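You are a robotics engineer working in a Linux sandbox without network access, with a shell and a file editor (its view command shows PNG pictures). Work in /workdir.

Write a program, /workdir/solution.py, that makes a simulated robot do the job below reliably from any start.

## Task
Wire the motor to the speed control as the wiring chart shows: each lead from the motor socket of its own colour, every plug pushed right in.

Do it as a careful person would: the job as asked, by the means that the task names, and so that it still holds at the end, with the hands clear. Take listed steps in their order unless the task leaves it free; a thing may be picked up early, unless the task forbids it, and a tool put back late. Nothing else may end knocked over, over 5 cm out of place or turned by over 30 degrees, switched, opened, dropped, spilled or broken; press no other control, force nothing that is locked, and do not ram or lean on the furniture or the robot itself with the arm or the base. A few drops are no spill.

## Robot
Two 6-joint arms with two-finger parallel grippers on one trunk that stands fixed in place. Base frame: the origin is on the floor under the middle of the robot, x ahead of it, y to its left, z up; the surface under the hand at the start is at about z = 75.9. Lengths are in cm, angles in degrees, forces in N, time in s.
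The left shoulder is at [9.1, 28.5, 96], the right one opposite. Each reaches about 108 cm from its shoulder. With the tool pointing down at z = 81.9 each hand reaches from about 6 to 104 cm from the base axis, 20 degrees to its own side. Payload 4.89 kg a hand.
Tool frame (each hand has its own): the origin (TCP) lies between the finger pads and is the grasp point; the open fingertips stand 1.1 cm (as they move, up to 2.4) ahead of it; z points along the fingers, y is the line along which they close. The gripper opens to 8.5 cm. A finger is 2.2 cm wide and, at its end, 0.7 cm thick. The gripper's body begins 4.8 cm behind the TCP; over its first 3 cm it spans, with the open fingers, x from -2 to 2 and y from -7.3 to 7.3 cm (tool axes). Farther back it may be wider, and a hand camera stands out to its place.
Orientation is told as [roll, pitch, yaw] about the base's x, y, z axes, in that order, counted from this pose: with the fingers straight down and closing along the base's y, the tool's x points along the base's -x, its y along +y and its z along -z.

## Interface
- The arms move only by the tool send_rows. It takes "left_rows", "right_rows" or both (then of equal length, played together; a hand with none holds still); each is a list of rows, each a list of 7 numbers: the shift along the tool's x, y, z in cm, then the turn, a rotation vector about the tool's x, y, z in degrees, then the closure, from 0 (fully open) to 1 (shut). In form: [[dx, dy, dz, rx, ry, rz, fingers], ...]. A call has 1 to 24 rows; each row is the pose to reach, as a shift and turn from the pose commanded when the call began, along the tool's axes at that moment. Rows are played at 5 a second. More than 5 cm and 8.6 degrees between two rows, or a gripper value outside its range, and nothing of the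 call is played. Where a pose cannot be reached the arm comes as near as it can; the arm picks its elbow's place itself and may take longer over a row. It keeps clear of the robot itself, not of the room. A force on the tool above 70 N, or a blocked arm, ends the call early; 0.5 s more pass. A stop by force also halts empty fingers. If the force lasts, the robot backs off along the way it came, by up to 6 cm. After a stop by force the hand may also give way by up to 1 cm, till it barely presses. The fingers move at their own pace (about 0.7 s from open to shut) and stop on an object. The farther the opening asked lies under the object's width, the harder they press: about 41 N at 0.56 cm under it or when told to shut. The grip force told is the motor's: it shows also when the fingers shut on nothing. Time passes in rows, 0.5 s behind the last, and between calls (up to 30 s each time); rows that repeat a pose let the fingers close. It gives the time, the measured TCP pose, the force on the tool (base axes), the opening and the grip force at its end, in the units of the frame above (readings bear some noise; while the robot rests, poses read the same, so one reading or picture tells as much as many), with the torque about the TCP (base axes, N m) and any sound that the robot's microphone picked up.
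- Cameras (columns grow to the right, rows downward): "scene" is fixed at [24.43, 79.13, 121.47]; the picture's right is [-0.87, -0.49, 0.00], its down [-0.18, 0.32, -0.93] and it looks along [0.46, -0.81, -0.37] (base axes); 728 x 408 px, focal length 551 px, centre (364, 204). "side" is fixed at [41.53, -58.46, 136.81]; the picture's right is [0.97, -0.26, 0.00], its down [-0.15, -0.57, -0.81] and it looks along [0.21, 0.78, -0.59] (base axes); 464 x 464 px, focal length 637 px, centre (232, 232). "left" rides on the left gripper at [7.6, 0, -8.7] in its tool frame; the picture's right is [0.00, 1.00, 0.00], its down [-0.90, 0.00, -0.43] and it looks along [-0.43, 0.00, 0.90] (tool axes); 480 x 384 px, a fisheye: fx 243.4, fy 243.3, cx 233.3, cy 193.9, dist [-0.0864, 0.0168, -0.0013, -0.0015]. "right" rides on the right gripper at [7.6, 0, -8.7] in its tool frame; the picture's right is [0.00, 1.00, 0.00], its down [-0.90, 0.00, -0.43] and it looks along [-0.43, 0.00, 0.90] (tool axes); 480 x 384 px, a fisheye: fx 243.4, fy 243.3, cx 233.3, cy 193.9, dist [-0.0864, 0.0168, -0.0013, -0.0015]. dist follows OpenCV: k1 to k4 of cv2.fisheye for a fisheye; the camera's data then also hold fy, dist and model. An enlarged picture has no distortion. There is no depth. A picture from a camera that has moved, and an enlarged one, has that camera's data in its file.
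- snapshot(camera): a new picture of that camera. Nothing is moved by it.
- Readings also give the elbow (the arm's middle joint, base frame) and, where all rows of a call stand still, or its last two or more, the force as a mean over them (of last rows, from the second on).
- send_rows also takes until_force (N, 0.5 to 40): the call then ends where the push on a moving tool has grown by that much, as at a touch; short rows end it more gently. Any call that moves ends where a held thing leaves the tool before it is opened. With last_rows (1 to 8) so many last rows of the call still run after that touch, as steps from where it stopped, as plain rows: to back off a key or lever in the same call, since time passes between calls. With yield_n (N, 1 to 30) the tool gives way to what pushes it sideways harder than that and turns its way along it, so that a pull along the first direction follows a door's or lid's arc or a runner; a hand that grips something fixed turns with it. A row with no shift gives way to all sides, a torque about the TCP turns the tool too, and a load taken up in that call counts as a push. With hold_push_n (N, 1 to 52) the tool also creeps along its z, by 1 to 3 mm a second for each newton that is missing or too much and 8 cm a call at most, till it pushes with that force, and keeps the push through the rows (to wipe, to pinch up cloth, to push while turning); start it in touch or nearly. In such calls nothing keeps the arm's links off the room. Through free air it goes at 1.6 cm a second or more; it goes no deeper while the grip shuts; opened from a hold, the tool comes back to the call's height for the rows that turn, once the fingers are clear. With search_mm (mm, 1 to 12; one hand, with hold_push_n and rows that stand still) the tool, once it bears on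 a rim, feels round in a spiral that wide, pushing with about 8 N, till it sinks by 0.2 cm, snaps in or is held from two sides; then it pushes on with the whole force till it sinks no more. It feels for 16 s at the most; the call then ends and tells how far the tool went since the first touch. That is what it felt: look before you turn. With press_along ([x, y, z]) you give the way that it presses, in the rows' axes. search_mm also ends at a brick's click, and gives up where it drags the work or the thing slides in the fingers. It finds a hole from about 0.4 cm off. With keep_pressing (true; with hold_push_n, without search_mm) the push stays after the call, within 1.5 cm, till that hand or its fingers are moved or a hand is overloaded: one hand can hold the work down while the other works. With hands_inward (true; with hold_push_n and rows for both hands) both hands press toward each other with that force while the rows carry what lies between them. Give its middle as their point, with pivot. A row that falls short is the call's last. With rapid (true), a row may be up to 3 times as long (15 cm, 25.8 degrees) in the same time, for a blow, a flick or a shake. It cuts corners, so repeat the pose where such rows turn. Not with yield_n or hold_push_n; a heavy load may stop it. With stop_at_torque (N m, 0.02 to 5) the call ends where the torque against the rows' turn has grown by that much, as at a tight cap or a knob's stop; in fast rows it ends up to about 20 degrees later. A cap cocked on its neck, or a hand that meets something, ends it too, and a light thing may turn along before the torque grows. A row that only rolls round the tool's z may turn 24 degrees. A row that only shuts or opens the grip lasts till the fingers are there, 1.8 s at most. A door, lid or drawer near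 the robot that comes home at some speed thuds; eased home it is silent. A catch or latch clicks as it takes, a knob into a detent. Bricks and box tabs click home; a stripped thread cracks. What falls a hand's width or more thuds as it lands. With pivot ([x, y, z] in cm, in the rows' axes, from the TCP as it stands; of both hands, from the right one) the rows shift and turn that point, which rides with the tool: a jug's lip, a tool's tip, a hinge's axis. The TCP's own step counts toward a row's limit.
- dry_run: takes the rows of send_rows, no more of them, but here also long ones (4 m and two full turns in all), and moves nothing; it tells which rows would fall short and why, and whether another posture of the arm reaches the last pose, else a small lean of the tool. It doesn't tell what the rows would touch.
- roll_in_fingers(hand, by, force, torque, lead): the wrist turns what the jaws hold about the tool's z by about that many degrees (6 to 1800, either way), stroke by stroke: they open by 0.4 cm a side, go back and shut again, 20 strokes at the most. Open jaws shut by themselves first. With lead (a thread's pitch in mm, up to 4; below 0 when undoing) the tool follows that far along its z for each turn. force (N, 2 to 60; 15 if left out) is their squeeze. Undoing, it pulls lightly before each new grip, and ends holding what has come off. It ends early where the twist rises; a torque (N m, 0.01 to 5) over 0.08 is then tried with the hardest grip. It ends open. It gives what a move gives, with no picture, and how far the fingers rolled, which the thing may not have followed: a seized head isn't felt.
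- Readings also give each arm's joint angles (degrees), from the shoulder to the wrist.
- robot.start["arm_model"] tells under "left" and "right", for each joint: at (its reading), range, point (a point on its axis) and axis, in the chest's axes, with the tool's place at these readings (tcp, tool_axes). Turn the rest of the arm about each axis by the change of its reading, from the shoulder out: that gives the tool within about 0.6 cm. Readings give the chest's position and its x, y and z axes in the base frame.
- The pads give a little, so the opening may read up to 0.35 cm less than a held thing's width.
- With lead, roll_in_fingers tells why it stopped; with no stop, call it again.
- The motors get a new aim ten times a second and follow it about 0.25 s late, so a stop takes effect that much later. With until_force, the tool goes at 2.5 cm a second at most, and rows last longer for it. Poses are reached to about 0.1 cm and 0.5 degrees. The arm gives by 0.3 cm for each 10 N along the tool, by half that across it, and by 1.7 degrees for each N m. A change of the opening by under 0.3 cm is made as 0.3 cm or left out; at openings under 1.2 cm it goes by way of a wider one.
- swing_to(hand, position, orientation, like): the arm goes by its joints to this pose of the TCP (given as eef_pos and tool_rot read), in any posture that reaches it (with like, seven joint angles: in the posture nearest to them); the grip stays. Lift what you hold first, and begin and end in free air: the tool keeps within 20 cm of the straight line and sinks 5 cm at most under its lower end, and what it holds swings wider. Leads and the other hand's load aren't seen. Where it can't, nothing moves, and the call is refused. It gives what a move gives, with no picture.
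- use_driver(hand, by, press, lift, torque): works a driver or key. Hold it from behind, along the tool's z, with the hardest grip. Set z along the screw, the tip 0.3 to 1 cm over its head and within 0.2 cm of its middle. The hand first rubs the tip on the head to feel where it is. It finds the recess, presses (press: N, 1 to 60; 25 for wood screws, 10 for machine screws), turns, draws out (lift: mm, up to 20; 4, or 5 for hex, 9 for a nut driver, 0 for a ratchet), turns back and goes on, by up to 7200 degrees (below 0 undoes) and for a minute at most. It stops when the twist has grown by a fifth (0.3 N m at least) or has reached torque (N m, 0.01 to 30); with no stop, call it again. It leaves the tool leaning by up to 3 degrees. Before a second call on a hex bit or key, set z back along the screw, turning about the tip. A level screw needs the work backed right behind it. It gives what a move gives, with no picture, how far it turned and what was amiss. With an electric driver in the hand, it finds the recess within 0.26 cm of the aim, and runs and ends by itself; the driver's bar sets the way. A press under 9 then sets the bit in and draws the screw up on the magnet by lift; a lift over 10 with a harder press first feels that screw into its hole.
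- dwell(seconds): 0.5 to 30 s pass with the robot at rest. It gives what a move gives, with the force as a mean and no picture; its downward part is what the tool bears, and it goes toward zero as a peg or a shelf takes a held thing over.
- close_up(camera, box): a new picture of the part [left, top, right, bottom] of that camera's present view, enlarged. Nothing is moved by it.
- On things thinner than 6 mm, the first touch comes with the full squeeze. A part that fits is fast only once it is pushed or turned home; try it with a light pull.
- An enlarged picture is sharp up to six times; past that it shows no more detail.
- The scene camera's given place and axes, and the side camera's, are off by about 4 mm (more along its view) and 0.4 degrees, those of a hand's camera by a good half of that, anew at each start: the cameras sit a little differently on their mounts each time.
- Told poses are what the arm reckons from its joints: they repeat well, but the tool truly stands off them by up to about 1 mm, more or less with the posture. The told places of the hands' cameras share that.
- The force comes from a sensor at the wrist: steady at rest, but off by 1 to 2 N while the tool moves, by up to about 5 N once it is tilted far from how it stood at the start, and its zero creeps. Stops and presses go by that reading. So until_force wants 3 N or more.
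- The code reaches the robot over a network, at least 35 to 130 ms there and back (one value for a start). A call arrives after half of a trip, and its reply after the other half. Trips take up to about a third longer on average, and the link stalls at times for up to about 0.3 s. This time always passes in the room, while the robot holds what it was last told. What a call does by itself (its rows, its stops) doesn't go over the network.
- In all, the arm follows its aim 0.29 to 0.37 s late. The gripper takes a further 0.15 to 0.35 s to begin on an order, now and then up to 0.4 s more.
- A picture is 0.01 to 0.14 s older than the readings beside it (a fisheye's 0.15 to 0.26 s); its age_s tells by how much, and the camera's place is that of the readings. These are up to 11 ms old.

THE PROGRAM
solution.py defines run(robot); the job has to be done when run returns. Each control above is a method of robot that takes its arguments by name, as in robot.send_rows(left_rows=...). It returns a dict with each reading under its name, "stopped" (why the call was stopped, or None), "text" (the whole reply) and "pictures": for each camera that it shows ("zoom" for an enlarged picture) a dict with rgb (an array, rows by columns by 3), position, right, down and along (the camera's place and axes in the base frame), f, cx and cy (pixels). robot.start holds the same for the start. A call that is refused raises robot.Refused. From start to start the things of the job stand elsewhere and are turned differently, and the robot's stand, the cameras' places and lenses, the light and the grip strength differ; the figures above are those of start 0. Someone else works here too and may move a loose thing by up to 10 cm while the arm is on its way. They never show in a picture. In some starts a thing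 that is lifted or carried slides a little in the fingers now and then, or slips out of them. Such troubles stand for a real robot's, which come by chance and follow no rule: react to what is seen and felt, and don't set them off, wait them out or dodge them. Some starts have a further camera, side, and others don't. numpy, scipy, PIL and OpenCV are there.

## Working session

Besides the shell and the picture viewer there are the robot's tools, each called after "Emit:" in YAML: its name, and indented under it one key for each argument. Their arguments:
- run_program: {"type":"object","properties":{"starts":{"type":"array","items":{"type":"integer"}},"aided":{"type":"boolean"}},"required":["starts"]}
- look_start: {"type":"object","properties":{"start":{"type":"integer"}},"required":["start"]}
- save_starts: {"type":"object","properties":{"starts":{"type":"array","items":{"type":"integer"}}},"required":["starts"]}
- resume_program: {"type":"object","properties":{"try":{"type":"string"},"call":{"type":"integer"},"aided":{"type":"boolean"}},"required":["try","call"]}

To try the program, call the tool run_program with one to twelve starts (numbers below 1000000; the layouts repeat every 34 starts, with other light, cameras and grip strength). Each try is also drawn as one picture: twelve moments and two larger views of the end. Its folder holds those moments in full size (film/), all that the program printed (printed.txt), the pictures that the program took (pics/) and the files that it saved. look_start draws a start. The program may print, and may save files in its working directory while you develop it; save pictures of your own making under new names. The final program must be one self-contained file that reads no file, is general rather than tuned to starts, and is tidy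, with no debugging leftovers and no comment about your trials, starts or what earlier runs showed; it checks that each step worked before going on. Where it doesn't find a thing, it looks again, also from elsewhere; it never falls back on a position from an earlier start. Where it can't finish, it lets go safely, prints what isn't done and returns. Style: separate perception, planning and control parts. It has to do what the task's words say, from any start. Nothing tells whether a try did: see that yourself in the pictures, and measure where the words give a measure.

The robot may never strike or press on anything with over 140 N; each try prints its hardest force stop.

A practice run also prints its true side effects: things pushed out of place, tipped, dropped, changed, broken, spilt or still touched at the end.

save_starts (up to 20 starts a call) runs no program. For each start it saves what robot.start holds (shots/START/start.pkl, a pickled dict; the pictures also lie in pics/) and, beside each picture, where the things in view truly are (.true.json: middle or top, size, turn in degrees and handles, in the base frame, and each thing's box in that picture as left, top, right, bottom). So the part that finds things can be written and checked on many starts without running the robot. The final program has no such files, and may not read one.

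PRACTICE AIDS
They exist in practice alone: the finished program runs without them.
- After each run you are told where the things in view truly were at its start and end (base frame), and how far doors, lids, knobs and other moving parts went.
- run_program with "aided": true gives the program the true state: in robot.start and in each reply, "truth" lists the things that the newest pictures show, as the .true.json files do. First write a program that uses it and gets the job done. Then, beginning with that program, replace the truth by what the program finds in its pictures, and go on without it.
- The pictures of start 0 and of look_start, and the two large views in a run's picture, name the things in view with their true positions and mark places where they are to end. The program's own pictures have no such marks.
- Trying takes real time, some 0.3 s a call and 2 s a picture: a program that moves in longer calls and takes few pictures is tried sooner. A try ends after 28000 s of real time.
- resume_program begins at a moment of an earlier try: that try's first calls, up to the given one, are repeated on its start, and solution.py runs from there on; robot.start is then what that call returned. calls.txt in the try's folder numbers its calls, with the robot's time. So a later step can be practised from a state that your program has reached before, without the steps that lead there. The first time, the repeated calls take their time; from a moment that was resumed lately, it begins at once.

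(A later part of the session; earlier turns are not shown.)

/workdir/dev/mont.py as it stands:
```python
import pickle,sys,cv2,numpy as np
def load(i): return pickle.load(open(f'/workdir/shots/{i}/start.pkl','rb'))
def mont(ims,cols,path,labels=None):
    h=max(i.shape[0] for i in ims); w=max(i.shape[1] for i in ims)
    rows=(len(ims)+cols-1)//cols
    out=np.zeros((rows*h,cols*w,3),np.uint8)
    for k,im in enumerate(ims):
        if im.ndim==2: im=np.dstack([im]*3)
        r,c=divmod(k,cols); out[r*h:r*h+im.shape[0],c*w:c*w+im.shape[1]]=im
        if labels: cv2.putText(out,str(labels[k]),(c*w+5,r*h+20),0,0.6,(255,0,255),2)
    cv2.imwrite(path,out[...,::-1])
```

View /workdir/v/a.png

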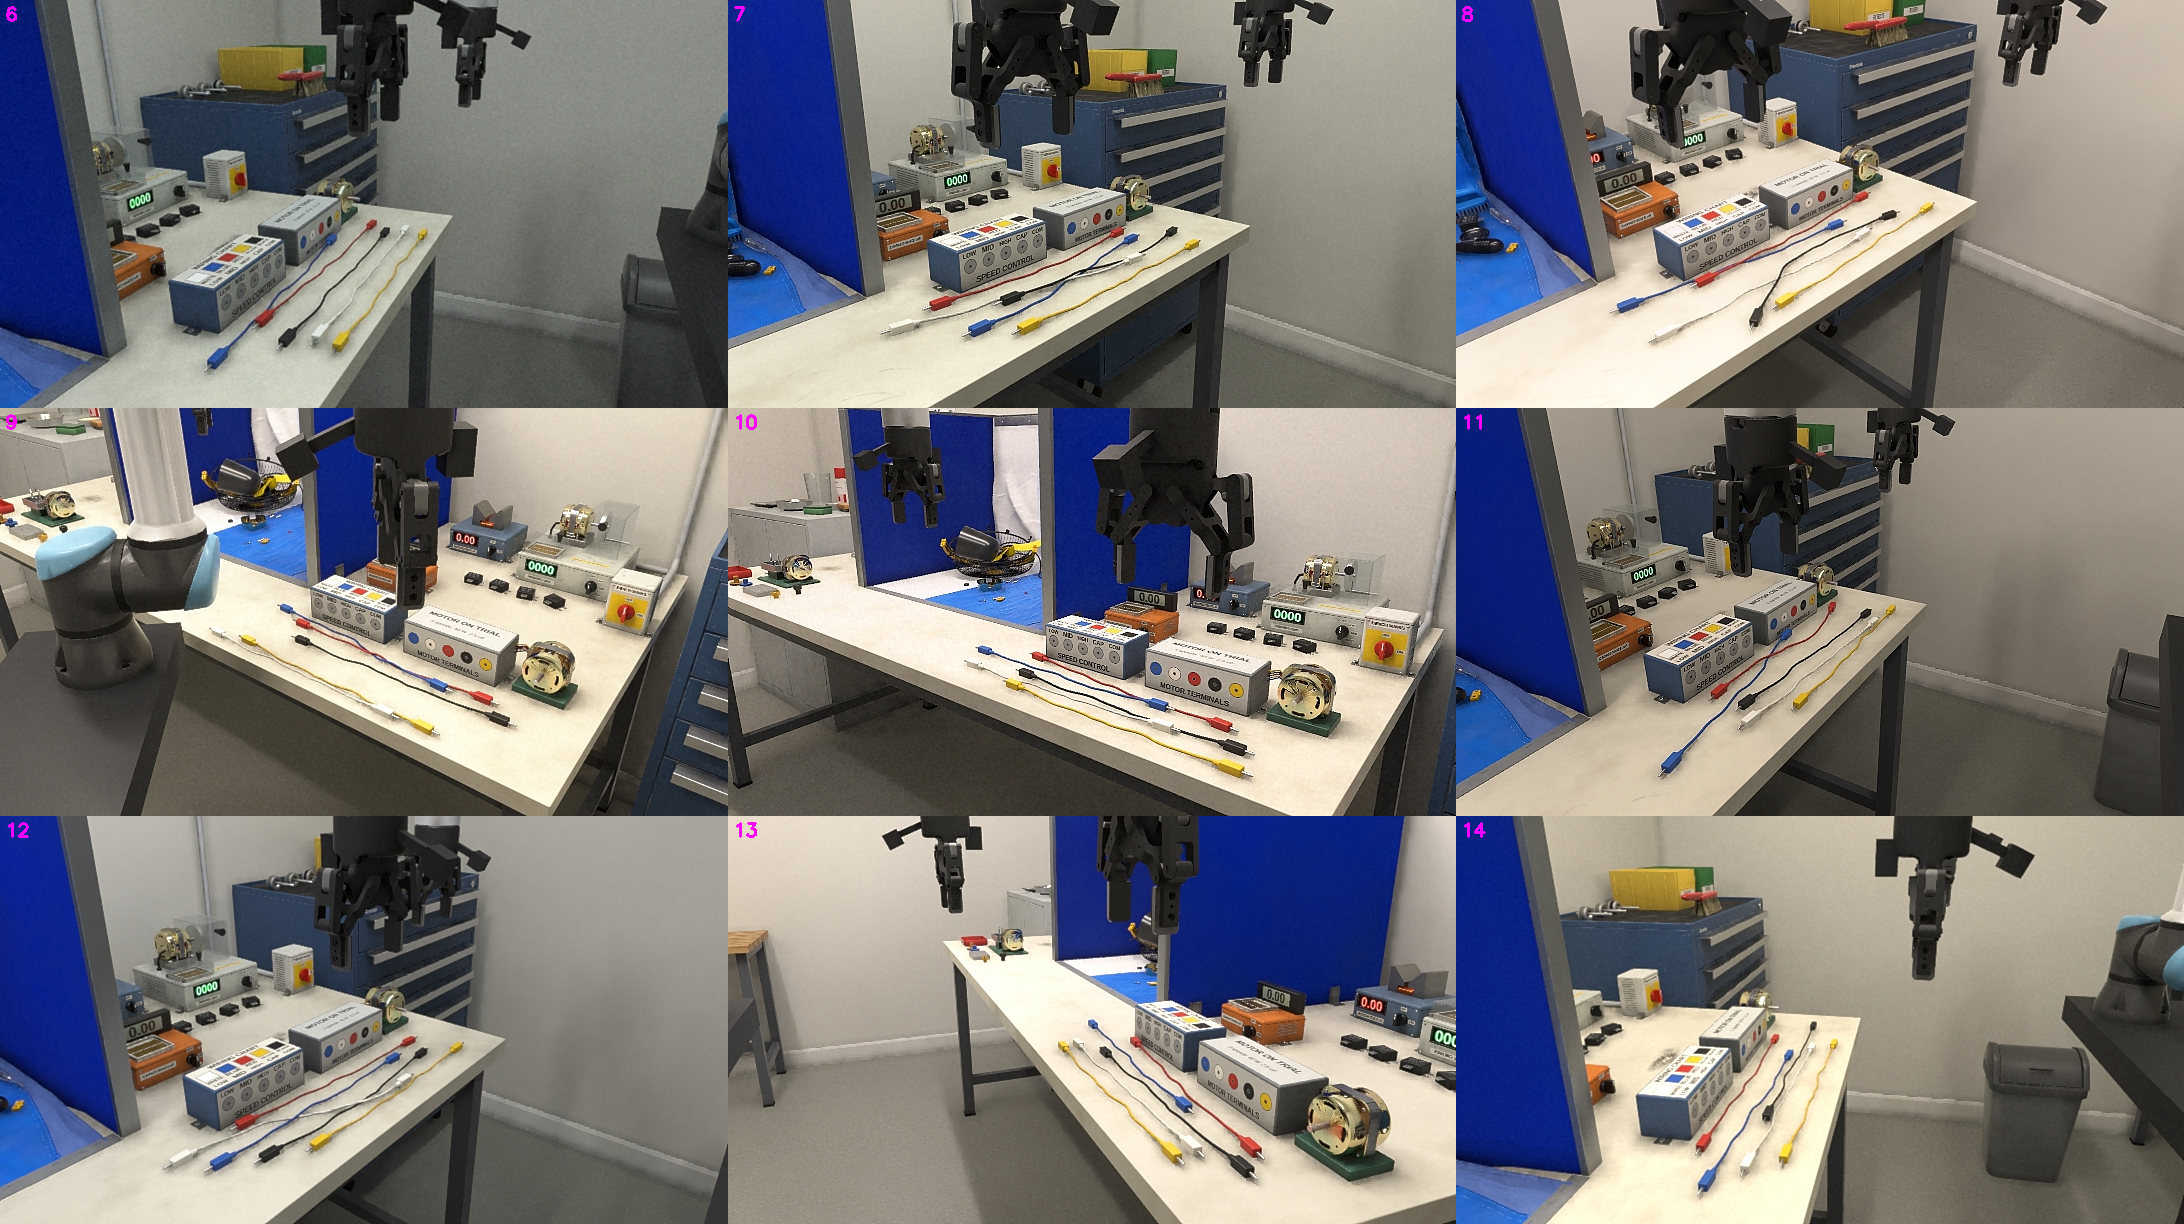

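View /workdir/v/b.png

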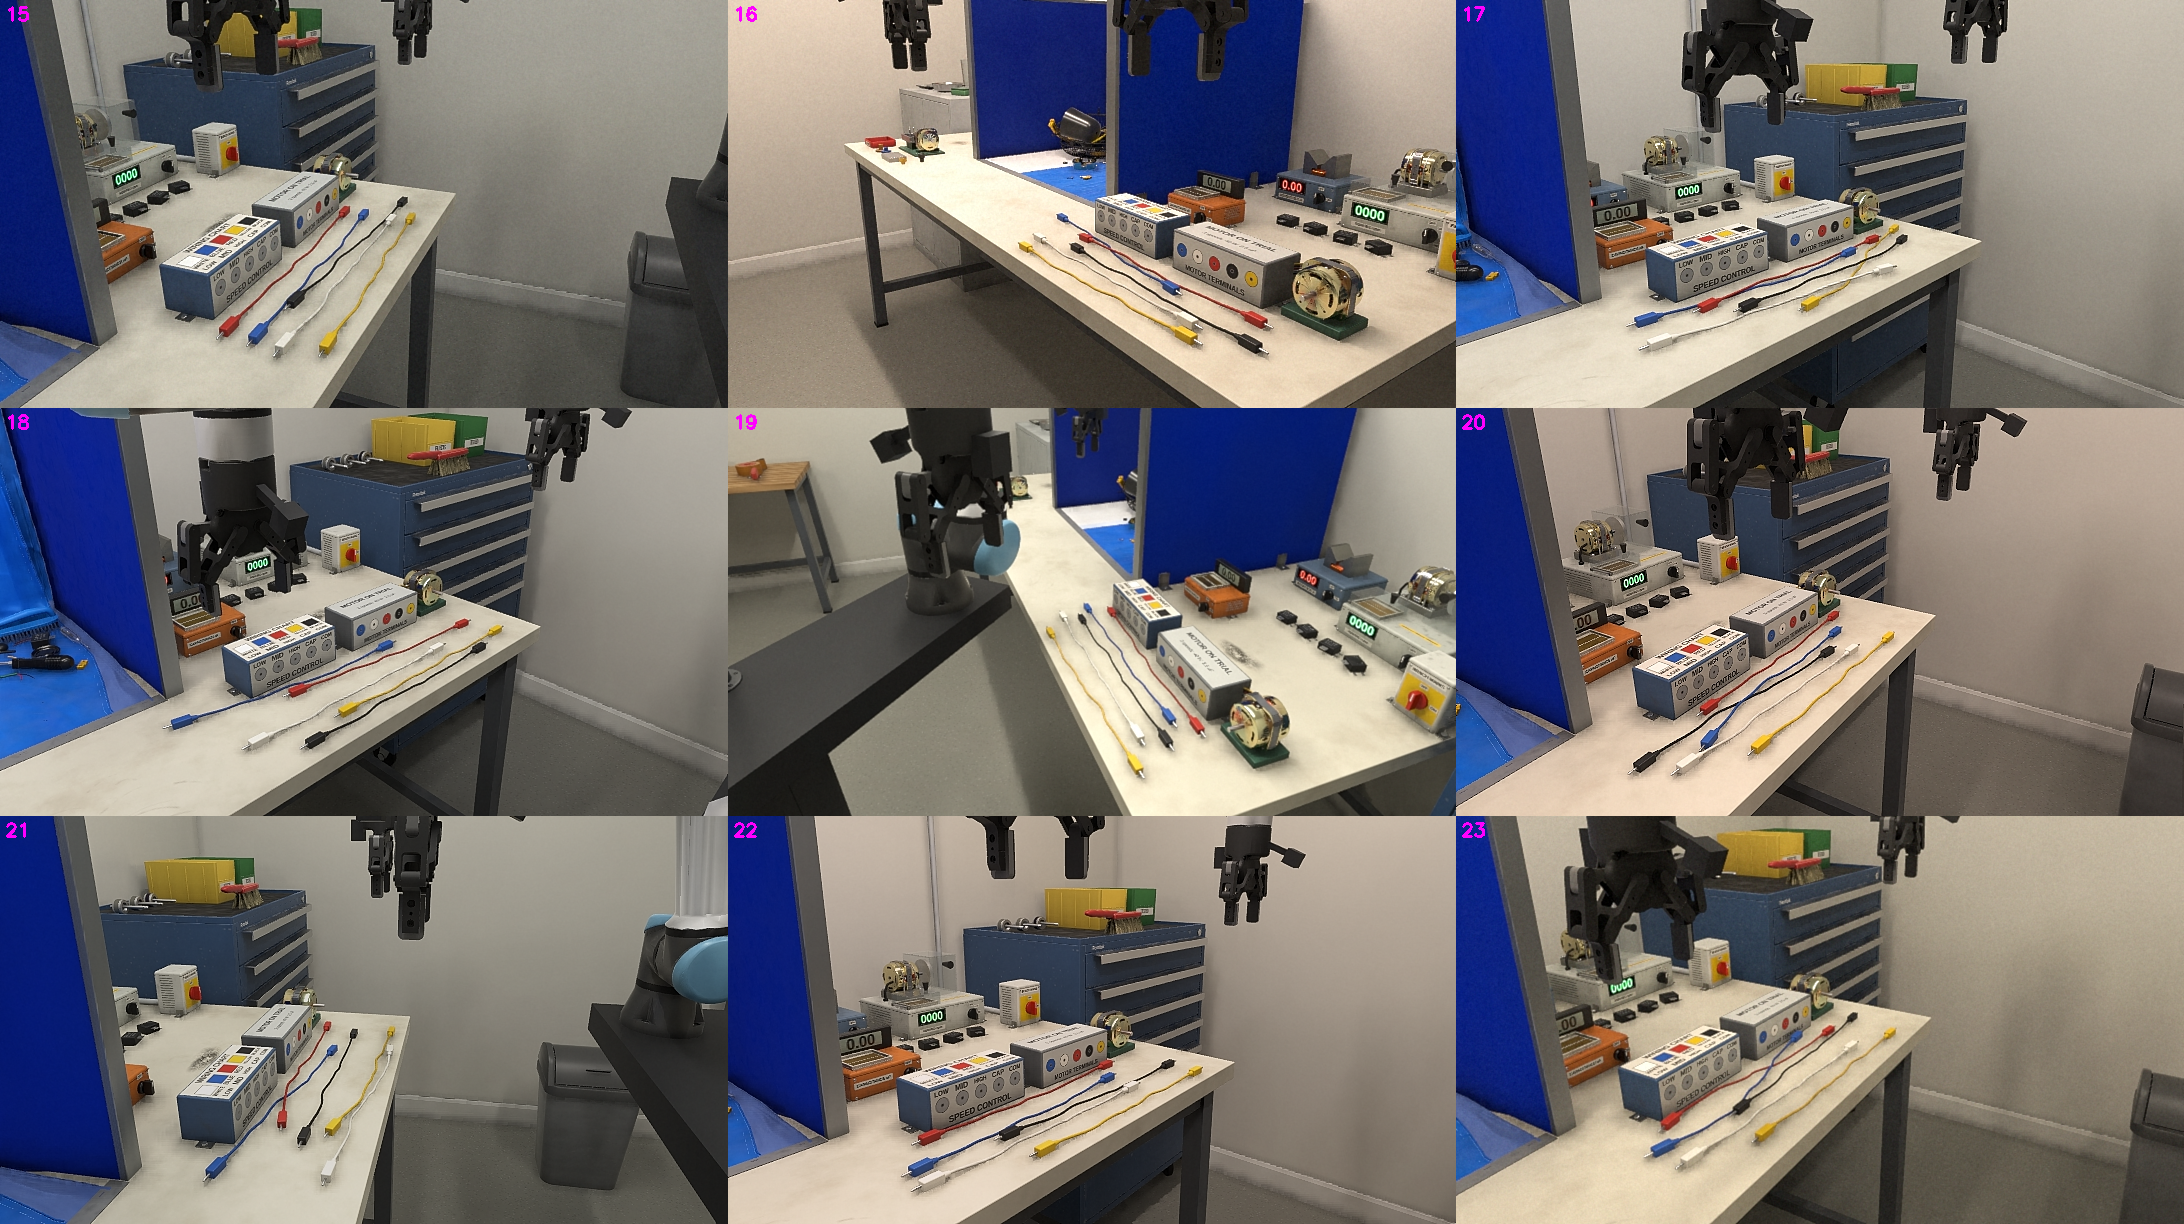

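View /workdir/v/c.png

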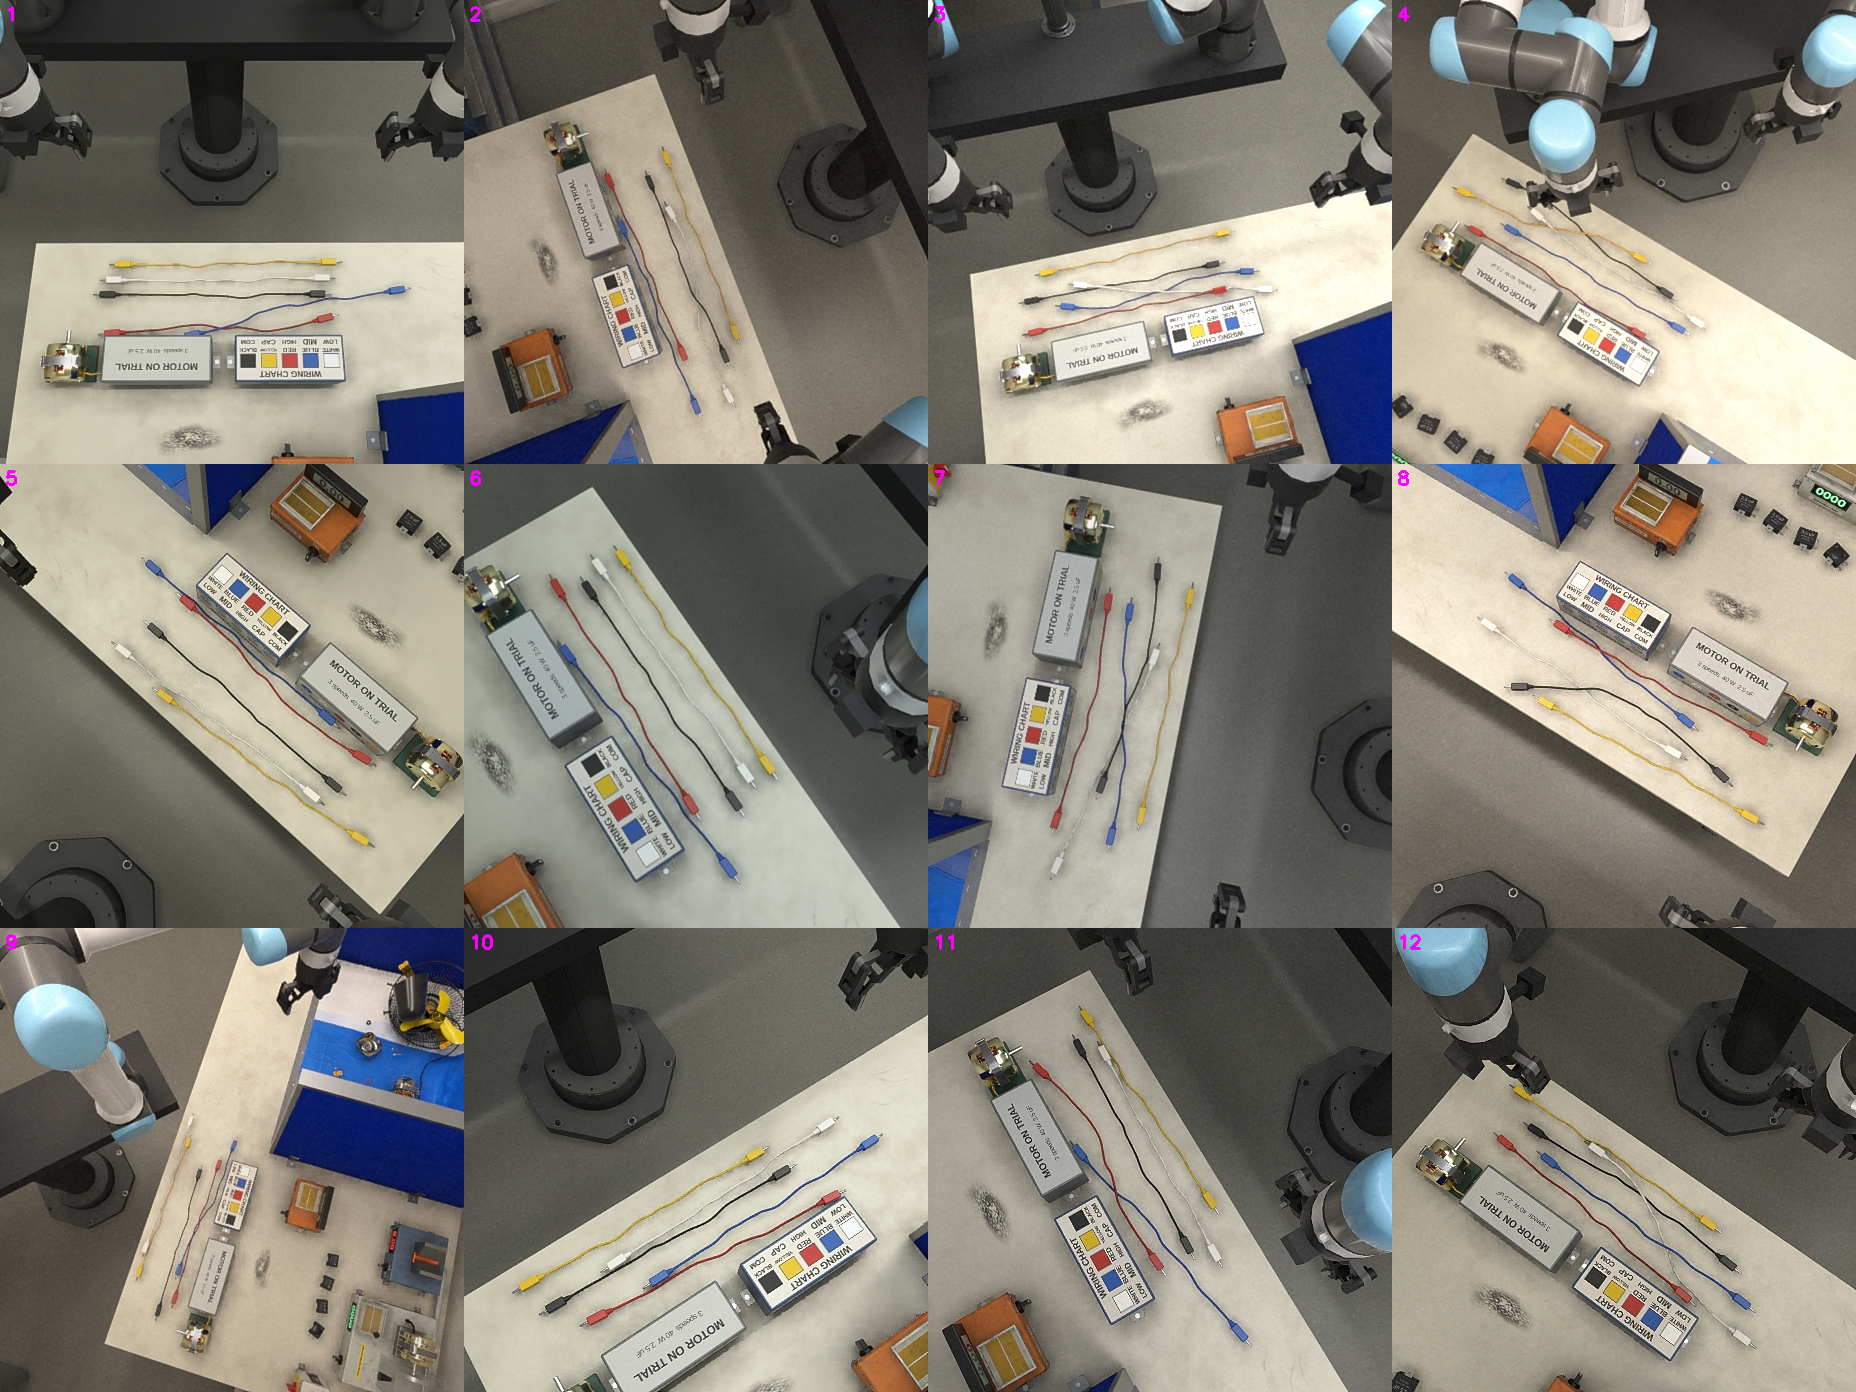

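```bash
cd /workdir; python3 -c "
import sys,json,glob; sys.path.insert(0,'dev')
from mont import *
for i in range(24):
    d={}
    for f in glob.glob(f'shots/{i}/pics/*.true.json'):
        for t in json.load(open(f))['things']:
            d[(t['name'],tuple(t['centre']))]=t
    print(i, ' '.join('%s(%.0f,%.0f,%.1f)'%(k[0][:3],*k[1]) for k in sorted(d) if 'plug' in k[0]), set(k[0] for k in d if 'plug' not in k[0] and 'lead' not in k[0]))
mont([cv2.resize(load(i)['pictures'][c]['rgb'],None,fx=1.3,fy=1.3) for i in (0,4,9) for c in ('left','right')],3,'v/a.png')
"
```

```text
0 bla(68,-14,76.5) bla(69,27,76.5) blu(70,-2,76.5) blu(74,39,76.5) red(72,-15,76.5) red(75,26,76.5) whi(65,-7,76.5) whi(68,34,76.5) yel(61,-12,76.5) yel(62,29,76.5) set()
1 bla(74,-20,76.5) bla(74,21,76.5) blu(73,37,76.5) blu(82,-3,76.6) red(78,22,76.5) red(81,-18,76.5) whi(71,22,76.5) whi(71,-19,76.5) yel(67,24,76.5) yel(68,-17,76.5) set()
2 bla(66,35,76.5) bla(68,-6,76.5) blu(75,42,76.5) blu(77,1,76.5) red(74,31,76.5) red(76,-10,76.5) whi(66,2,76.5) whi(68,42,76.5) yel(62,31,76.5) yel(62,-10,76.5) set()
3 bla(62,-17,76.5) bla(63,24,76.5) blu(65,-10,76.5) blu(66,31,76.5) red(69,24,76.8) red(69,-17,76.5) whi(61,-6,76.6) whi(71,34,76.5) yel(56,28,76.5) yel(57,-13,76.5) set()
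4 bla(26,-56,76.5) bla(57,-30,76.5) blu(36,-58,76.5) blu(65,-29,76.5) red(34,-66,76.5) red(64,-37,76.5) whi(34,-52,76.6) whi(64,-25,76.5) yel(26,-67,76.5) yel(49,-33,76.5) set()
5 bla(68,20,76.5) bla(69,-21,76.5) blu(76,29,76.5) blu(77,-12,76.5) red(76,-21,76.5) red(76,20,76.5) whi(62,22,76.5) whi(65,-19,76.5) yel(61,11,76.5) yel(65,-30,76.5) set()
6 bla(68,12,76.5) bla(68,-29,76.5) blu(74,20,76.5) blu(77,-21,76.5) red(72,-32,76.5) red(73,9,76.5) whi(64,10,76.5) whi(65,-31,76.5) yel(61,10,76.5) yel(61,-31,76.5) set()
7 bla(78,-25,76.5) bla(80,16,76.6) blu(76,24,76.5) blu(81,-16,76.5) red(85,-17,76.5) red(86,24,76.5) whi(75,-9,76.5) whi(84,31,76.5) yel(71,-21,76.5) yel(72,20,76.5) set()
8 bla(66,12,76.5) bla(72,-27,76.5) blu(77,-17,76.5) blu(83,24,76.5) red(80,12,76.6) red(81,-29,76.5) whi(71,-18,76.5) whi(73,23,76.5) yel(66,6,76.5) yel(68,-34,76.5) set()
9 bla(39,51,76.5) bla(69,23,76.5) blu(36,65,76.5) blu(62,33,76.6) red(39,58,76.5) red(68,28,76.5) whi(23,56,76.5) whi(51,27,76.5) yel(29,52,76.5) yel(57,22,76.5) {'plain yoke clamp'}
10 bla(72,-36,76.5) bla(73,5,76.5) blu(77,20,76.5) blu(77,-21,76.5) red(77,-31,76.5) red(81,9,76.5) whi(70,16,76.5) whi(71,-25,76.5) yel(67,-38,76.5) yel(68,3,76.5) set()
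11 bla(72,-32,76.5) bla(74,9,76.5) blu(73,26,76.5) blu(82,-14,76.5) red(80,9,76.5) red(81,-31,76.5) whi(69,-28,76.5) whi(70,12,76.5) yel(66,4,76.5) yel(68,-36,76.5) set()
12 bla(67,24,76.5) bla(68,-17,76.5) blu(70,-12,76.5) blu(71,29,76.5) red(72,-20,76.5) red(76,20,76.5) whi(64,-6,76.5) whi(76,32,76.5) yel(63,17,76.5) yel(63,-24,76.5) set()
13 bla(79,-38,76.5) bla(79,3,76.5) blu(81,-22,76.5) blu(83,19,76.5) red(82,-35,76.5) red(86,6,76.5) whi(76,9,76.5) whi(76,-32,76.5) yel(73,8,76.5) yel(73,-33,76.5) set()
14 bla(78,10,76.5) bla(78,-31,76.5) blu(80,-13,76.5) blu(82,28,76.5) red(85,20,76.5) red(85,-21,76.5) whi(76,-18,76.5) whi(77,23,76.5) yel(72,-20,76.5) yel(73,20,76.5) set()
15 bla(67,-30,76.5) bla(69,11,76.5) blu(70,20,76.5) blu(72,-21,76.5) red(74,20,76.5) red(76,-21,76.5) whi(66,-20,76.5) whi(66,21,76.5) yel(61,19,76.5) yel(63,-22,76.5) set()
16 bla(78,-29,76.5) bla(79,12,76.5) blu(81,-11,76.5) blu(86,29,76.5) red(83,16,76.6) red(84,-25,76.5) whi(76,-20,76.5) whi(76,21,76.5) yel(71,18,76.5) yel(73,-23,76.5) set()
17 bla(73,8,76.5) bla(74,-33,76.5) blu(77,-20,76.5) blu(80,20,76.5) red(77,12,76.6) red(78,-29,76.5) whi(67,-18,76.6) whi(73,23,76.5) yel(67,1,76.5) yel(79,-38,76.5) set()
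18 bla(61,-22,76.5) bla(61,19,76.5) blu(74,-10,76.5) blu(79,31,76.5) red(70,-28,76.5) red(74,12,76.5) whi(66,-16,76.5) whi(67,25,76.5) yel(63,-31,76.5) yel(64,10,76.5) set()
19 bla(37,53,76.5) bla(66,24,76.5) blu(36,58,76.5) blu(65,29,76.5) red(42,59,76.5) red(70,29,76.5) whi(33,52,76.5) whi(62,23,76.5) yel(33,45,76.5) yel(64,17,76.5) {'plain yoke clamp'}
20 bla(74,-2,76.5) bla(78,39,76.5) blu(74,30,76.5) blu(77,-10,76.5) red(80,24,76.5) red(81,-17,76.5) whi(70,-5,76.5) whi(73,36,76.5) yel(67,-13,76.5) yel(67,28,76.5) set()
21 bla(68,6,76.5) bla(69,-35,76.5) blu(71,-25,76.5) blu(77,15,76.5) red(73,2,76.6) red(75,-38,76.5) whi(60,-27,76.5) whi(63,14,76.5) yel(61,-38,76.5) yel(65,3,76.5) set()
22 bla(72,-39,76.5) bla(74,2,76.5) blu(75,16,76.5) blu(76,-25,76.5) red(81,-31,76.5) red(81,10,76.5) whi(70,-24,76.5) whi(71,17,76.5) yel(66,-38,76.5) yel(66,3,76.5) set()
23 bla(75,16,76.5) bla(77,-25,76.5) blu(77,29,76.5) blu(82,-11,76.5) red(78,-17,76.5) red(81,24,76.5) whi(70,-12,76.5) whi(72,29,76.5) yel(67,-22,76.5) yel(68,19,76.5) set()
```

View /workdir/v/a.png

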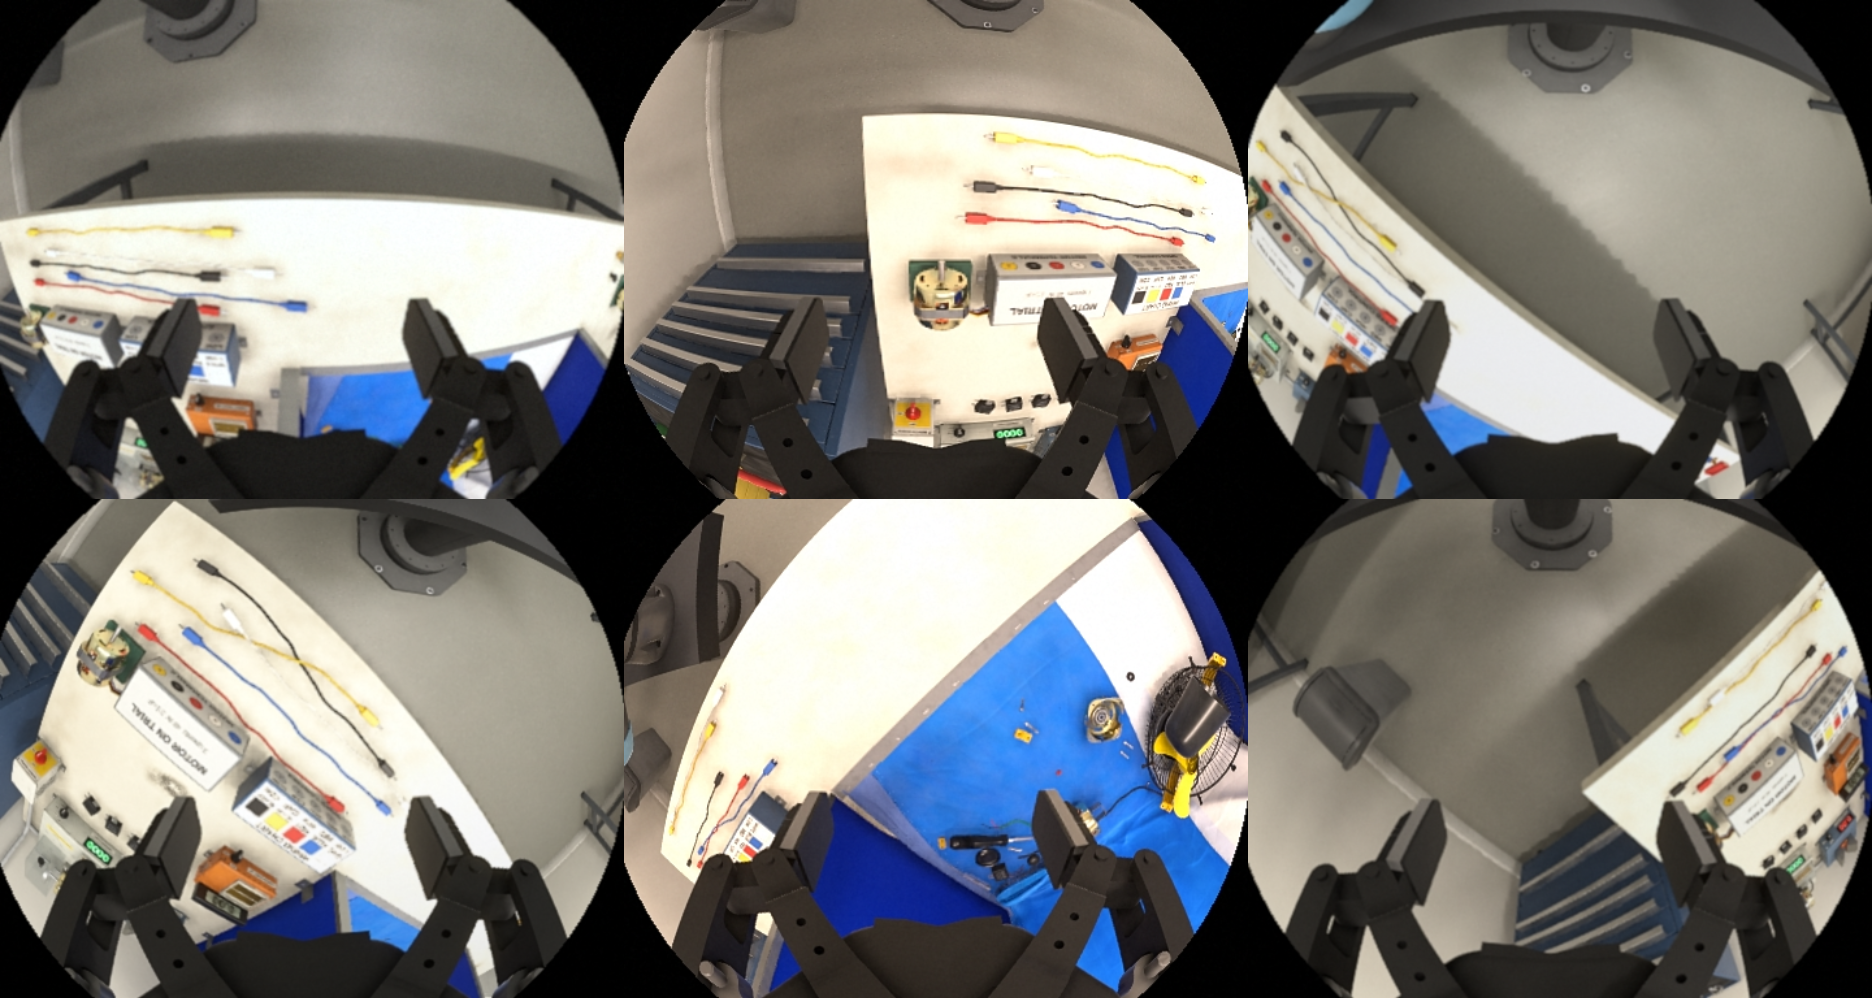

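```bash
cd /workdir; cat > dev/base.py <<'E'
import numpy as np, pickle, time, os
from scipy.spatial.transform import Rotation as Rot
R0=np.diag([-1.,1.,-1.])
def rot_of(rpy): return Rot.from_euler('xyz',rpy,degrees=True).as_matrix()@R0
class X:
    def __init__(s,robot):
        s.r=robot; s.last=robot.start; s.n=0
        s.cmd={h:(np.array(s.last[h+'_eef_pos']),rot_of(s.last[h+'_tool_rot'])) for h in('left','right')}
        s.g={'left':0.,'right':0.}
    def rows(s,h,p,R,g,step=4.,dstep=8.):
        p0,Ra=s.cmd[h]; d=Ra.T@(np.array(p)-p0); rv=Rot.from_matrix(Ra.T@R).as_rotvec(degrees=True)
        n=int(max(1,np.ceil(np.linalg.norm(d)/step),np.ceil(np.linalg.norm(rv)/dstep)))
        return [[*map(float,d*k/n),*map(float,rv*k/n),g] for k in range(1,n+1)]
    def move(s,h,p,rpy=None,g=None,step=4.,hold=0,**kw):
        R=s.cmd[h][1] if rpy is None else rot_of(rpy)
        g=s.g[h] if g is None else g
        rows=s.rows(h,p,R,g,step); rows+= [rows[-1]]*hold
        t=time.time()
        s.last=s.r.send_rows(**{h+'_rows':rows},**kw); s.g[h]=g
        s.cmd[h]=(np.array(p,float),R)
        L=s.last
        print('move',h,np.round(p,2),len(rows),'->',L['t'],L[h+'_eef_pos'],L[h+'_tool_rot'],'F',L[h+'_wrist_force'],L[h+'_moment'],'w',L[h+'_grip_width'],L[h+'_grasp_force'],L['stopped'],list(L.get('pictures',{})),'real %.1f'%(time.time()-t))
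        if L['stopped']:
            print(L['text']); s.cmd[h]=(np.array(L[h+'_eef_pos']),R)
        return L
    def save(s,L,name):
        pickle.dump(L,open('%02d_%s.pkl'%(s.n,name),'wb')); s.n+=1
    def snap(s,cam,name):
        t=time.time(); L=s.r.snapshot(camera=cam); s.save(L,name); print('snap',L.get('t'),'real %.1f'%(time.time()-t)); return L
    def zoom(s,cam,box,name):
        t=time.time(); L=s.r.close_up(camera=cam,box=box); s.save(L,name); print('zoom',L.get('t'),'real %.1f'%(time.time()-t),{k:(v.shape if k=='rgb' else v) for k,v in L['pictures']['zoom'].items()}); return L
E
cat dev/base.py > solution.py; cat >> solution.py <<'E'
def run(robot):
    x=X(robot)
    print(os.getcwd(), os.path.exists('/workdir/dev'))
    L=x.move('right',[72,-5,92],[0,0,0]); print(L['text']); print(L.keys())
    L=x.snap('right','a'); print(L['text'])
    L=x.zoom('right',[120,70,360,310],'az'); print(L['text'])
    x.zoom('right',[0,0,480,384],'az2')
    x.zoom('right',[200,220,280,300],'az3')
    x.zoom('scene',[170,180,450,370],'sz')
    x.move('left',[70,22,92],[0,0,0])
    x.snap('left','b')
    x.zoom('left',[120,70,360,310],'bz')
    x.move('left',[55,40,104],[0,0,0])
    x.move('right',[60.8,-11.7,84],[0,0,-87],g=0.65)
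    x.snap('right','c')
    x.zoom('right',[160,140,320,300],'cz')
    x.move('right',[60.8,-11.7,80],[0,0,-87])
    x.move('right',[60.8,-11.7,77],[0,0,-87],until_force=4)
    p=x.cmd['right'][0]
    x.move('right',p+[0,0,0.35],hold=2)
    x.snap('right','d')
    x.move('right',x.cmd['right'][0],g=1,hold=3)
    x.snap('right','e')
    x.move('right',[60.8,-11.7,84],hold=1)
    x.snap('right','f')
    x.zoom('right',[190,210,290,310],'fz')
    x.move('right',[72,-11,82],[0,0,0],hold=1)
    x.snap('right','g')
    x.zoom('right',[160,200,320,360],'gz')
    x.zoom('scene',[270,170,450,270],'sz')
    x.snap('side','s')
E
```

```text
(no output)
```

Emit:
run_program:
  starts: [0]

```text
start 0: the program ran to its end; ended at 24 s after 27 calls; force stops 0; side effects: patch yellow lead b is still touched; picture: runs/003_start0/film.png
truly, at the start (base frame, cm): yellow patch lead middle [61.5, 8.6, 76.2]; yellow plug middle [62.1, 29.1, 76.5], turned 67.0 degrees; yellow plug middle [60.8, -11.9, 76.5], turned -87.0 degrees; white patch lead middle [66.6, 13.9, 76.2]; white plug middle [68.1, 34.3, 76.5], turned 70.0 degrees; white plug middle [65.0, -6.6, 76.5], turned -98.0 degrees; black patch lead middle [68.3, 6.1, 76.2]; black plug middle [68.9, 26.6, 76.5], turned 77.0 degrees; black plug middle [67.5, -14.4, 76.5], turned -89.0 degrees; blue patch lead middle [72.0, 18.3, 76.2]; blue plug middle [73.7, 38.8, 76.5], turned 130.0 degrees; blue plug middle [69.8, -2.0, 76.5], turned -123.0 degrees; red patch lead middle [73.0, 5.2, 76.2]; red plug middle [74.8, 25.6, 76.5], turned 102.0 degrees; red plug middle [72.0, -15.3, 76.5], turned -102.0 degrees
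truly, at the end (base frame, cm): yellow patch lead middle [62.3, 2.8, 77.1]; yellow plug middle [61.4, 22.7, 76.5], turned 174.0 degrees; yellow plug middle [72.3, -11.0, 80.0], turned 113.0 degrees; white patch lead middle [66.6, 13.9, 76.2]; white plug middle [68.1, 34.3, 76.5], turned 70.0 degrees; white plug middle [65.0, -6.6, 76.5], turned -98.0 degrees; black patch lead middle [68.3, 6.1, 76.2]; black plug middle [68.9, 26.6, 76.5], turned 77.0 degrees; black plug middle [67.5, -14.4, 76.5], turned -89.0 degrees; blue patch lead middle [72.0, 18.3, 76.2]; blue plug middle [73.7, 38.8, 76.5], turned 130.0 degrees; blue plug middle [69.8, -2.0, 76.5], turned -123.0 degrees; red patch lead middle [73.0, 5.2, 76.2]; red plug middle [74.8, 25.6, 76.5], turned 102.0 degrees; red plug middle [72.0, -15.3, 76.5], turned -102.0 degrees; meter switch middle [96.6, 19.0, 78.2], turned to 0.0 degrees (shut 0.0, open 90.0)
truly, parts that move: meter switch turns from 0 (shut) to 90 (open) degrees: 0 at the start, 0 to 0 on the way, 0 at the end
 now lies on the row's line, as far along as the tool got [] real 2.2
t: 15.0
left_eef_pos: [55.06, 39.97, 104.05]
left_tool_rot: [0.0, 0.0, 0.0]
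left_wrist_force: [-0.6, 0.3, -0.4]
left_moment: [-0.05, -0.12, 0.01]
left_grip_width: 8.53
left_grasp_force: 0.2
left_joint angles: [-13.5, -0.8, 0.0, 105.9, 105.1, 90.0, -13.5]
left_elbow: [5.6, 41.2, 138.51]
right_eef_pos: [60.81, -11.67, 78.24]
right_tool_rot: [0.1, 0.0, -86.9]
right_wrist_force: [-0.1, -0.4, 0.9]
right_moment: [0.07, -0.02, 0.02]
right_grip_width: 2.95
right_grasp_force: 0.1
right_joint angles: [16.6, 34.7, 0.0, 101.9, 136.6, 90.0, 103.5]
right_elbow: [28.99, -34.39, 130.9]
right joints allow a turn about the tool's z of: [70.0, -270.0]
chest position: [0.01, -0.0, 95.98]
chest axes: [[1.0, 0.0, 0.0], [0.0, 1.0, 0.0], [0.0, 0.0, 1.0]]
stopped in row 1 (right hand): the force on the tool changed by as much as was asked; the commanded pose now lies on the row's line, as far along as the tool got
move right [ 60.81 -11.67  78.59] 3 -> 16.3 [60.79, -11.68, 78.55] [0.1, 0.0, -86.9] F [-0.3, -0.4, -0.1] [0.07, -0.05, -0.01] w 2.95 0.1 None [] real 1.8
snap None real 1.6
move right [ 60.81 -11.67  78.59] 4 -> 18.6 [60.79, -11.68, 78.54] [0.1, 0.0, -86.9] F [-0.6, -0.4, -0.3] [0.07, -0.1, -0.01] w 1.33 40.7 None [] real 3.2
snap None real 2.2
move right [ 60.8 -11.7  84. ] 3 -> 20.1 [60.74, -11.73, 84.0] [0.1, 0.0, -86.9] F [-0.5, -0.4, -0.5] [0.08, -0.08, -0.01] w 1.33 41.0 None [] real 3.2
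snap None real 1.7
zoom None real 1.4 {'position': array([60.36, -4.2 , 92.68]), 'right': array([0.9986, 0.0543, 0.0014]), 'down': array([ 0.0485, -0.9021,  0.4289]), 'along': array([ 0.0245, -0.4282, -0.9033]), 'f': 1005.7, 'cx': 207.0, 'cy': -67.0, 'age_s': 0.204, 'rgb': (480, 480, 3)}
move right [ 72 -11  82] 12 -> 23.4 [72.04, -11.05, 82.02] [-0.2, -0.3, -0.2] F [-0.6, -0.3, -0.6] [0.04, -0.08, -0.01] w 1.33 40.6 None [] real 8.3
snap None real 1.5
zoom None real 1.4 {'position': array([ 64.43, -10.95,  90.65]), 'right': array([ 0.0033,  1.    , -0.0022]), 'down': array([ 0.9007, -0.002 ,  0.4344]), 'along': array([ 0.4344, -0.0034, -0.9007]), 'f': 529.0, 'cx': 217.3, 'cy': -13.4, 'age_s': 0.226, 'rgb': (480, 480, 3)}
zoom None real 1.3 {'position': array([ 24.43,  79.13, 121.47]), 'right': array([-0.8706, -0.492 ,  0.    ]), 'down': array([-0.181 ,  0.3203, -0.9298]), 'along': array([ 0.4575, -0.8095, -0.3679]), 'f': 2227.1, 'cx': 380.2, 'cy': 139.3, 'age_s': 0.078, 'rgb': (408, 728, 3)}
snap None real 2.2
```

```bash
cd /workdir; ls runs/003_start0 runs/003_start0/*/; grep -v "^left_\|^right_\|^chest" runs/003_start0/printed.txt | head -24 | cut -c1-420; cat runs/003_start0/calls.txt | head -8 | cut -c1-200
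```

```text
runs/003_start0:
00_a.pkl
01_az.pkl
02_az2.pkl
03_az3.pkl
04_sz.pkl
05_b.pkl
06_bz.pkl
07_c.pkl
08_cz.pkl
09_d.pkl
10_e.pkl
11_f.pkl
12_fz.pkl
13_g.pkl
14_gz.pkl
15_sz.pkl
16_s.pkl
calls.txt
film
film.png
pics
printed.txt
solution.py

runs/003_start0/film/:
00_0s.png
01_0s.png
02_6s.png
03_6s.png
04_12s.png
05_12s.png
06_19s.png
07_19s.png
08_24s.png
09_24s.png
10_24s.png
11_24s.png

runs/003_start0/pics/:
000_left.json
000_left.png
000_right.json
000_right.png
000_scene.json
000_scene.png
000_side.json
000_side.png
002_right.json
002_right.png
003_zoom.json
003_zoom.png
004_zoom.json
004_zoom.png
005_zoom.json
005_zoom.png
006_zoom.json
006_zoom.png
009_left.json
009_left.png
010_zoom.json
010_zoom.png
014_right.json
014_right.png
015_zoom.json
015_zoom.png
019_right.json
019_right.png
022_right.json
022_right.png
024_right.json
024_right.png
025_zoom.json
025_zoom.png
027_right.json
027_right.png
028_zoom.json
028_zoom.png
030_zoom.json
030_zoom.png
031_side.json
031_side.png
/workdir/runs/003_start0 True
move right [72 -5 92] 6 -> 1.9 [72.01, -5.0, 91.99] [-0.1, 0.1, 0.0] F [-0.2, -0.1, 0.1] [0.03, -0.03, -0.01] w 8.53 0.0 None [] real 2.2
t: 1.9
right joints allow a turn about the tool's z of: [150.0, -190.0]
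dict_keys(['stopped', 'text', 't', 'left_eef_pos', 'left_tool_rot', 'left_wrist_force', 'left_moment', 'left_grip_width', 'left_grasp_force', 'left_joint angles', 'left_elbow', 'right_eef_pos', 'right_tool_rot', 'right_wrist_force', 'right_moment', 'right_grip_width', 'right_grasp_force', 'right_joint angles', 'right_elbow', "right joints allow a turn about the tool's z of", 'chest position', 'chest axes', 'pictures'
snap None real 1.5
taken
zoom None real 1.4 {'position': array([ 64.47,  -5.01, 100.65]), 'right': array([-9.e-04,  1.e+00,  0.e+00]), 'down': array([9.027e-01, 8.000e-04, 4.302e-01]), 'along': array([ 4.302e-01,  4.000e-04, -9.027e-01]), 'f': 374.5, 'cx': 222.5, 'cy': 250.0, 'age_s': 0.203, 'rgb': (480, 480, 3)}
1.54 times; it has an f, cx and cy of its own
zoom None real 1.5 {'position': array([ 64.47,  -5.01, 100.65]), 'right': array([-9.e-04,  1.e+00,  2.e-04]), 'down': array([9.027e-01, 7.000e-04, 4.302e-01]), 'along': array([ 4.302e-01,  6.000e-04, -9.027e-01]), 'f': 111.9, 'cx': 239.8, 'cy': 239.8, 'age_s': 0.21, 'rgb': (480, 480, 3)}
zoom None real 1.3 {'position': array([ 64.47,  -5.03, 100.65]), 'right': array([-9.e-04,  1.e+00,  5.e-04]), 'down': array([9.026e-01, 6.000e-04, 4.304e-01]), 'along': array([ 4.304e-01,  8.000e-04, -9.026e-01]), 'f': 1277.0, 'cx': 200.0, 'cy': -137.8, 'age_s': 0.215, 'rgb': (480, 480, 3)}
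zoom None real 1.1 {'position': array([ 24.43,  79.13, 121.47]), 'right': array([-0.8706, -0.492 ,  0.    ]), 'down': array([-0.181 ,  0.3203, -0.9298]), 'along': array([ 0.4575, -0.8095, -0.3679]), 'f': 1182.4, 'cx': 480.0, 'cy': 51.5, 'age_s': 0.12, 'rgb': (408, 728, 3)}
move left [70 22 92] 7 -> 5.8 [70.0, 22.1, 92.11] [0.0, 0.0, 0.0] F [-0.3, 0.1, -0.3] [-0.03, -0.04, 0.03] w 8.53 0.1 None [] real 3.6
snap None real 2.4
zoom None real 1.2 {'position': array([ 62.46,  22.14, 100.83]), 'right': array([-6.e-04,  1.e+00,  6.e-04]), 'down': array([9.029e-01, 3.000e-04, 4.299e-01]), 'along': array([ 4.299e-01,  8.000e-04, -9.029e-01]), 'f': 374.5, 'cx': 222.5, 'cy': 250.0, 'age_s': 0.211, 'rgb': (480, 480, 3)}
move left [ 55  40 104] 7 -> 9.1 [55.04, 39.99, 104.06] [0.0, 0.0, 0.0] F [-0.2, -0.2, -0.2] [0.02, -0.05, 0.0] w 8.53 0.1 None [] real 3.4
move right [ 60.8 -11.7  84. ] 11 -> 12.0 [60.78, -11.7, 84.0] [0.1, 0.1, -87.1] F [-0.2, 0.1, 0.4] [0.02, -0.02, 0.0] w 2.95 0.0 None [] real 3.2
snap None real 2.2
zoom None real 1.3 {'position': array([60.38, -4.16, 92.69]), 'right': array([0.9985, 0.0541, 0.0021]), 'down': array([ 0.048 , -0.9021,  0.4287]), 'along': array([ 0.0251, -0.428 , -0.9034]), 'f': 634.6, 'cx': 217.7, 'cy': 155.3, 'age_s': 0.204, 'rgb': (480, 480, 3)}
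move right [ 60.8 -11.7  80. ] 1 -> 13.2 [60.82, -11.65, 79.98] [0.1, 0.0, -86.9] F [-0.3, -0.6, 0.2] [0.09, -0.05, 0.01] w 2.95 0.1 None [] real 1.2
move right [ 60.8 -11.7  77. ] 1 -> 15.0 [60.81, -11.67, 78.24] [0.1, 0.0, -86.9] F [-0.1, -0.4, 0.9] [0.07, -0.02, 0.02] w 2.95 0.1 stopped in row 1 (right hand): the force on the tool changed by as much as was asked; the commanded pose now lies on the row's line, as far along as the tool got [] real 2.2
t: 15.0
right joints allow a turn about the tool's z of: [70.0, -270.0]
stopped in row 1 (right hand): the force on the tool changed by as much as was asked; the commanded pose now lies on the row's line, as far along as the tool got
1 1.9 s send_rows
2 2.0 s snapshot
3 2.2 s close_up
4 2.3 s close_up
5 2.7 s close_up
6 2.8 s close_up
7 5.8 s send_rows
8 5.9 s snapshot
```

```bash
cd /workdir; cat > dev/show.py <<'E'
import sys,pickle,glob,cv2,numpy as np
sys.path.insert(0,'/workdir/dev')
from mont import mont
# show.py run cols scale names...
run=sys.argv[1]; cols=int(sys.argv[2]); sc=float(sys.argv[3])
ims=[];lab=[]
for n in sys.argv[4:]:
    for f in sorted(glob.glob(f'{run}/{n}')):
        if f.endswith('.pkl'):
            im=list(pickle.load(open(f,'rb'))['pictures'].values())[0]['rgb']
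        else: im=cv2.imread(f)[...,::-1]
        ims.append(cv2.resize(im,None,fx=sc,fy=sc,interpolation=cv2.INTER_AREA if sc<1 else cv2.INTER_CUBIC)); lab.append(f.split('/')[-1][:-4])
mont(ims,cols,'/workdir/v/a.png',lab)
E
python3 dev/show.py runs/003_start0 4 1 00*.pkl '0[0-3]*.pkl' '0[5-9]*.pkl' '1[0-4]*.pkl' 16*.pkl
```

```text
(no output)
```

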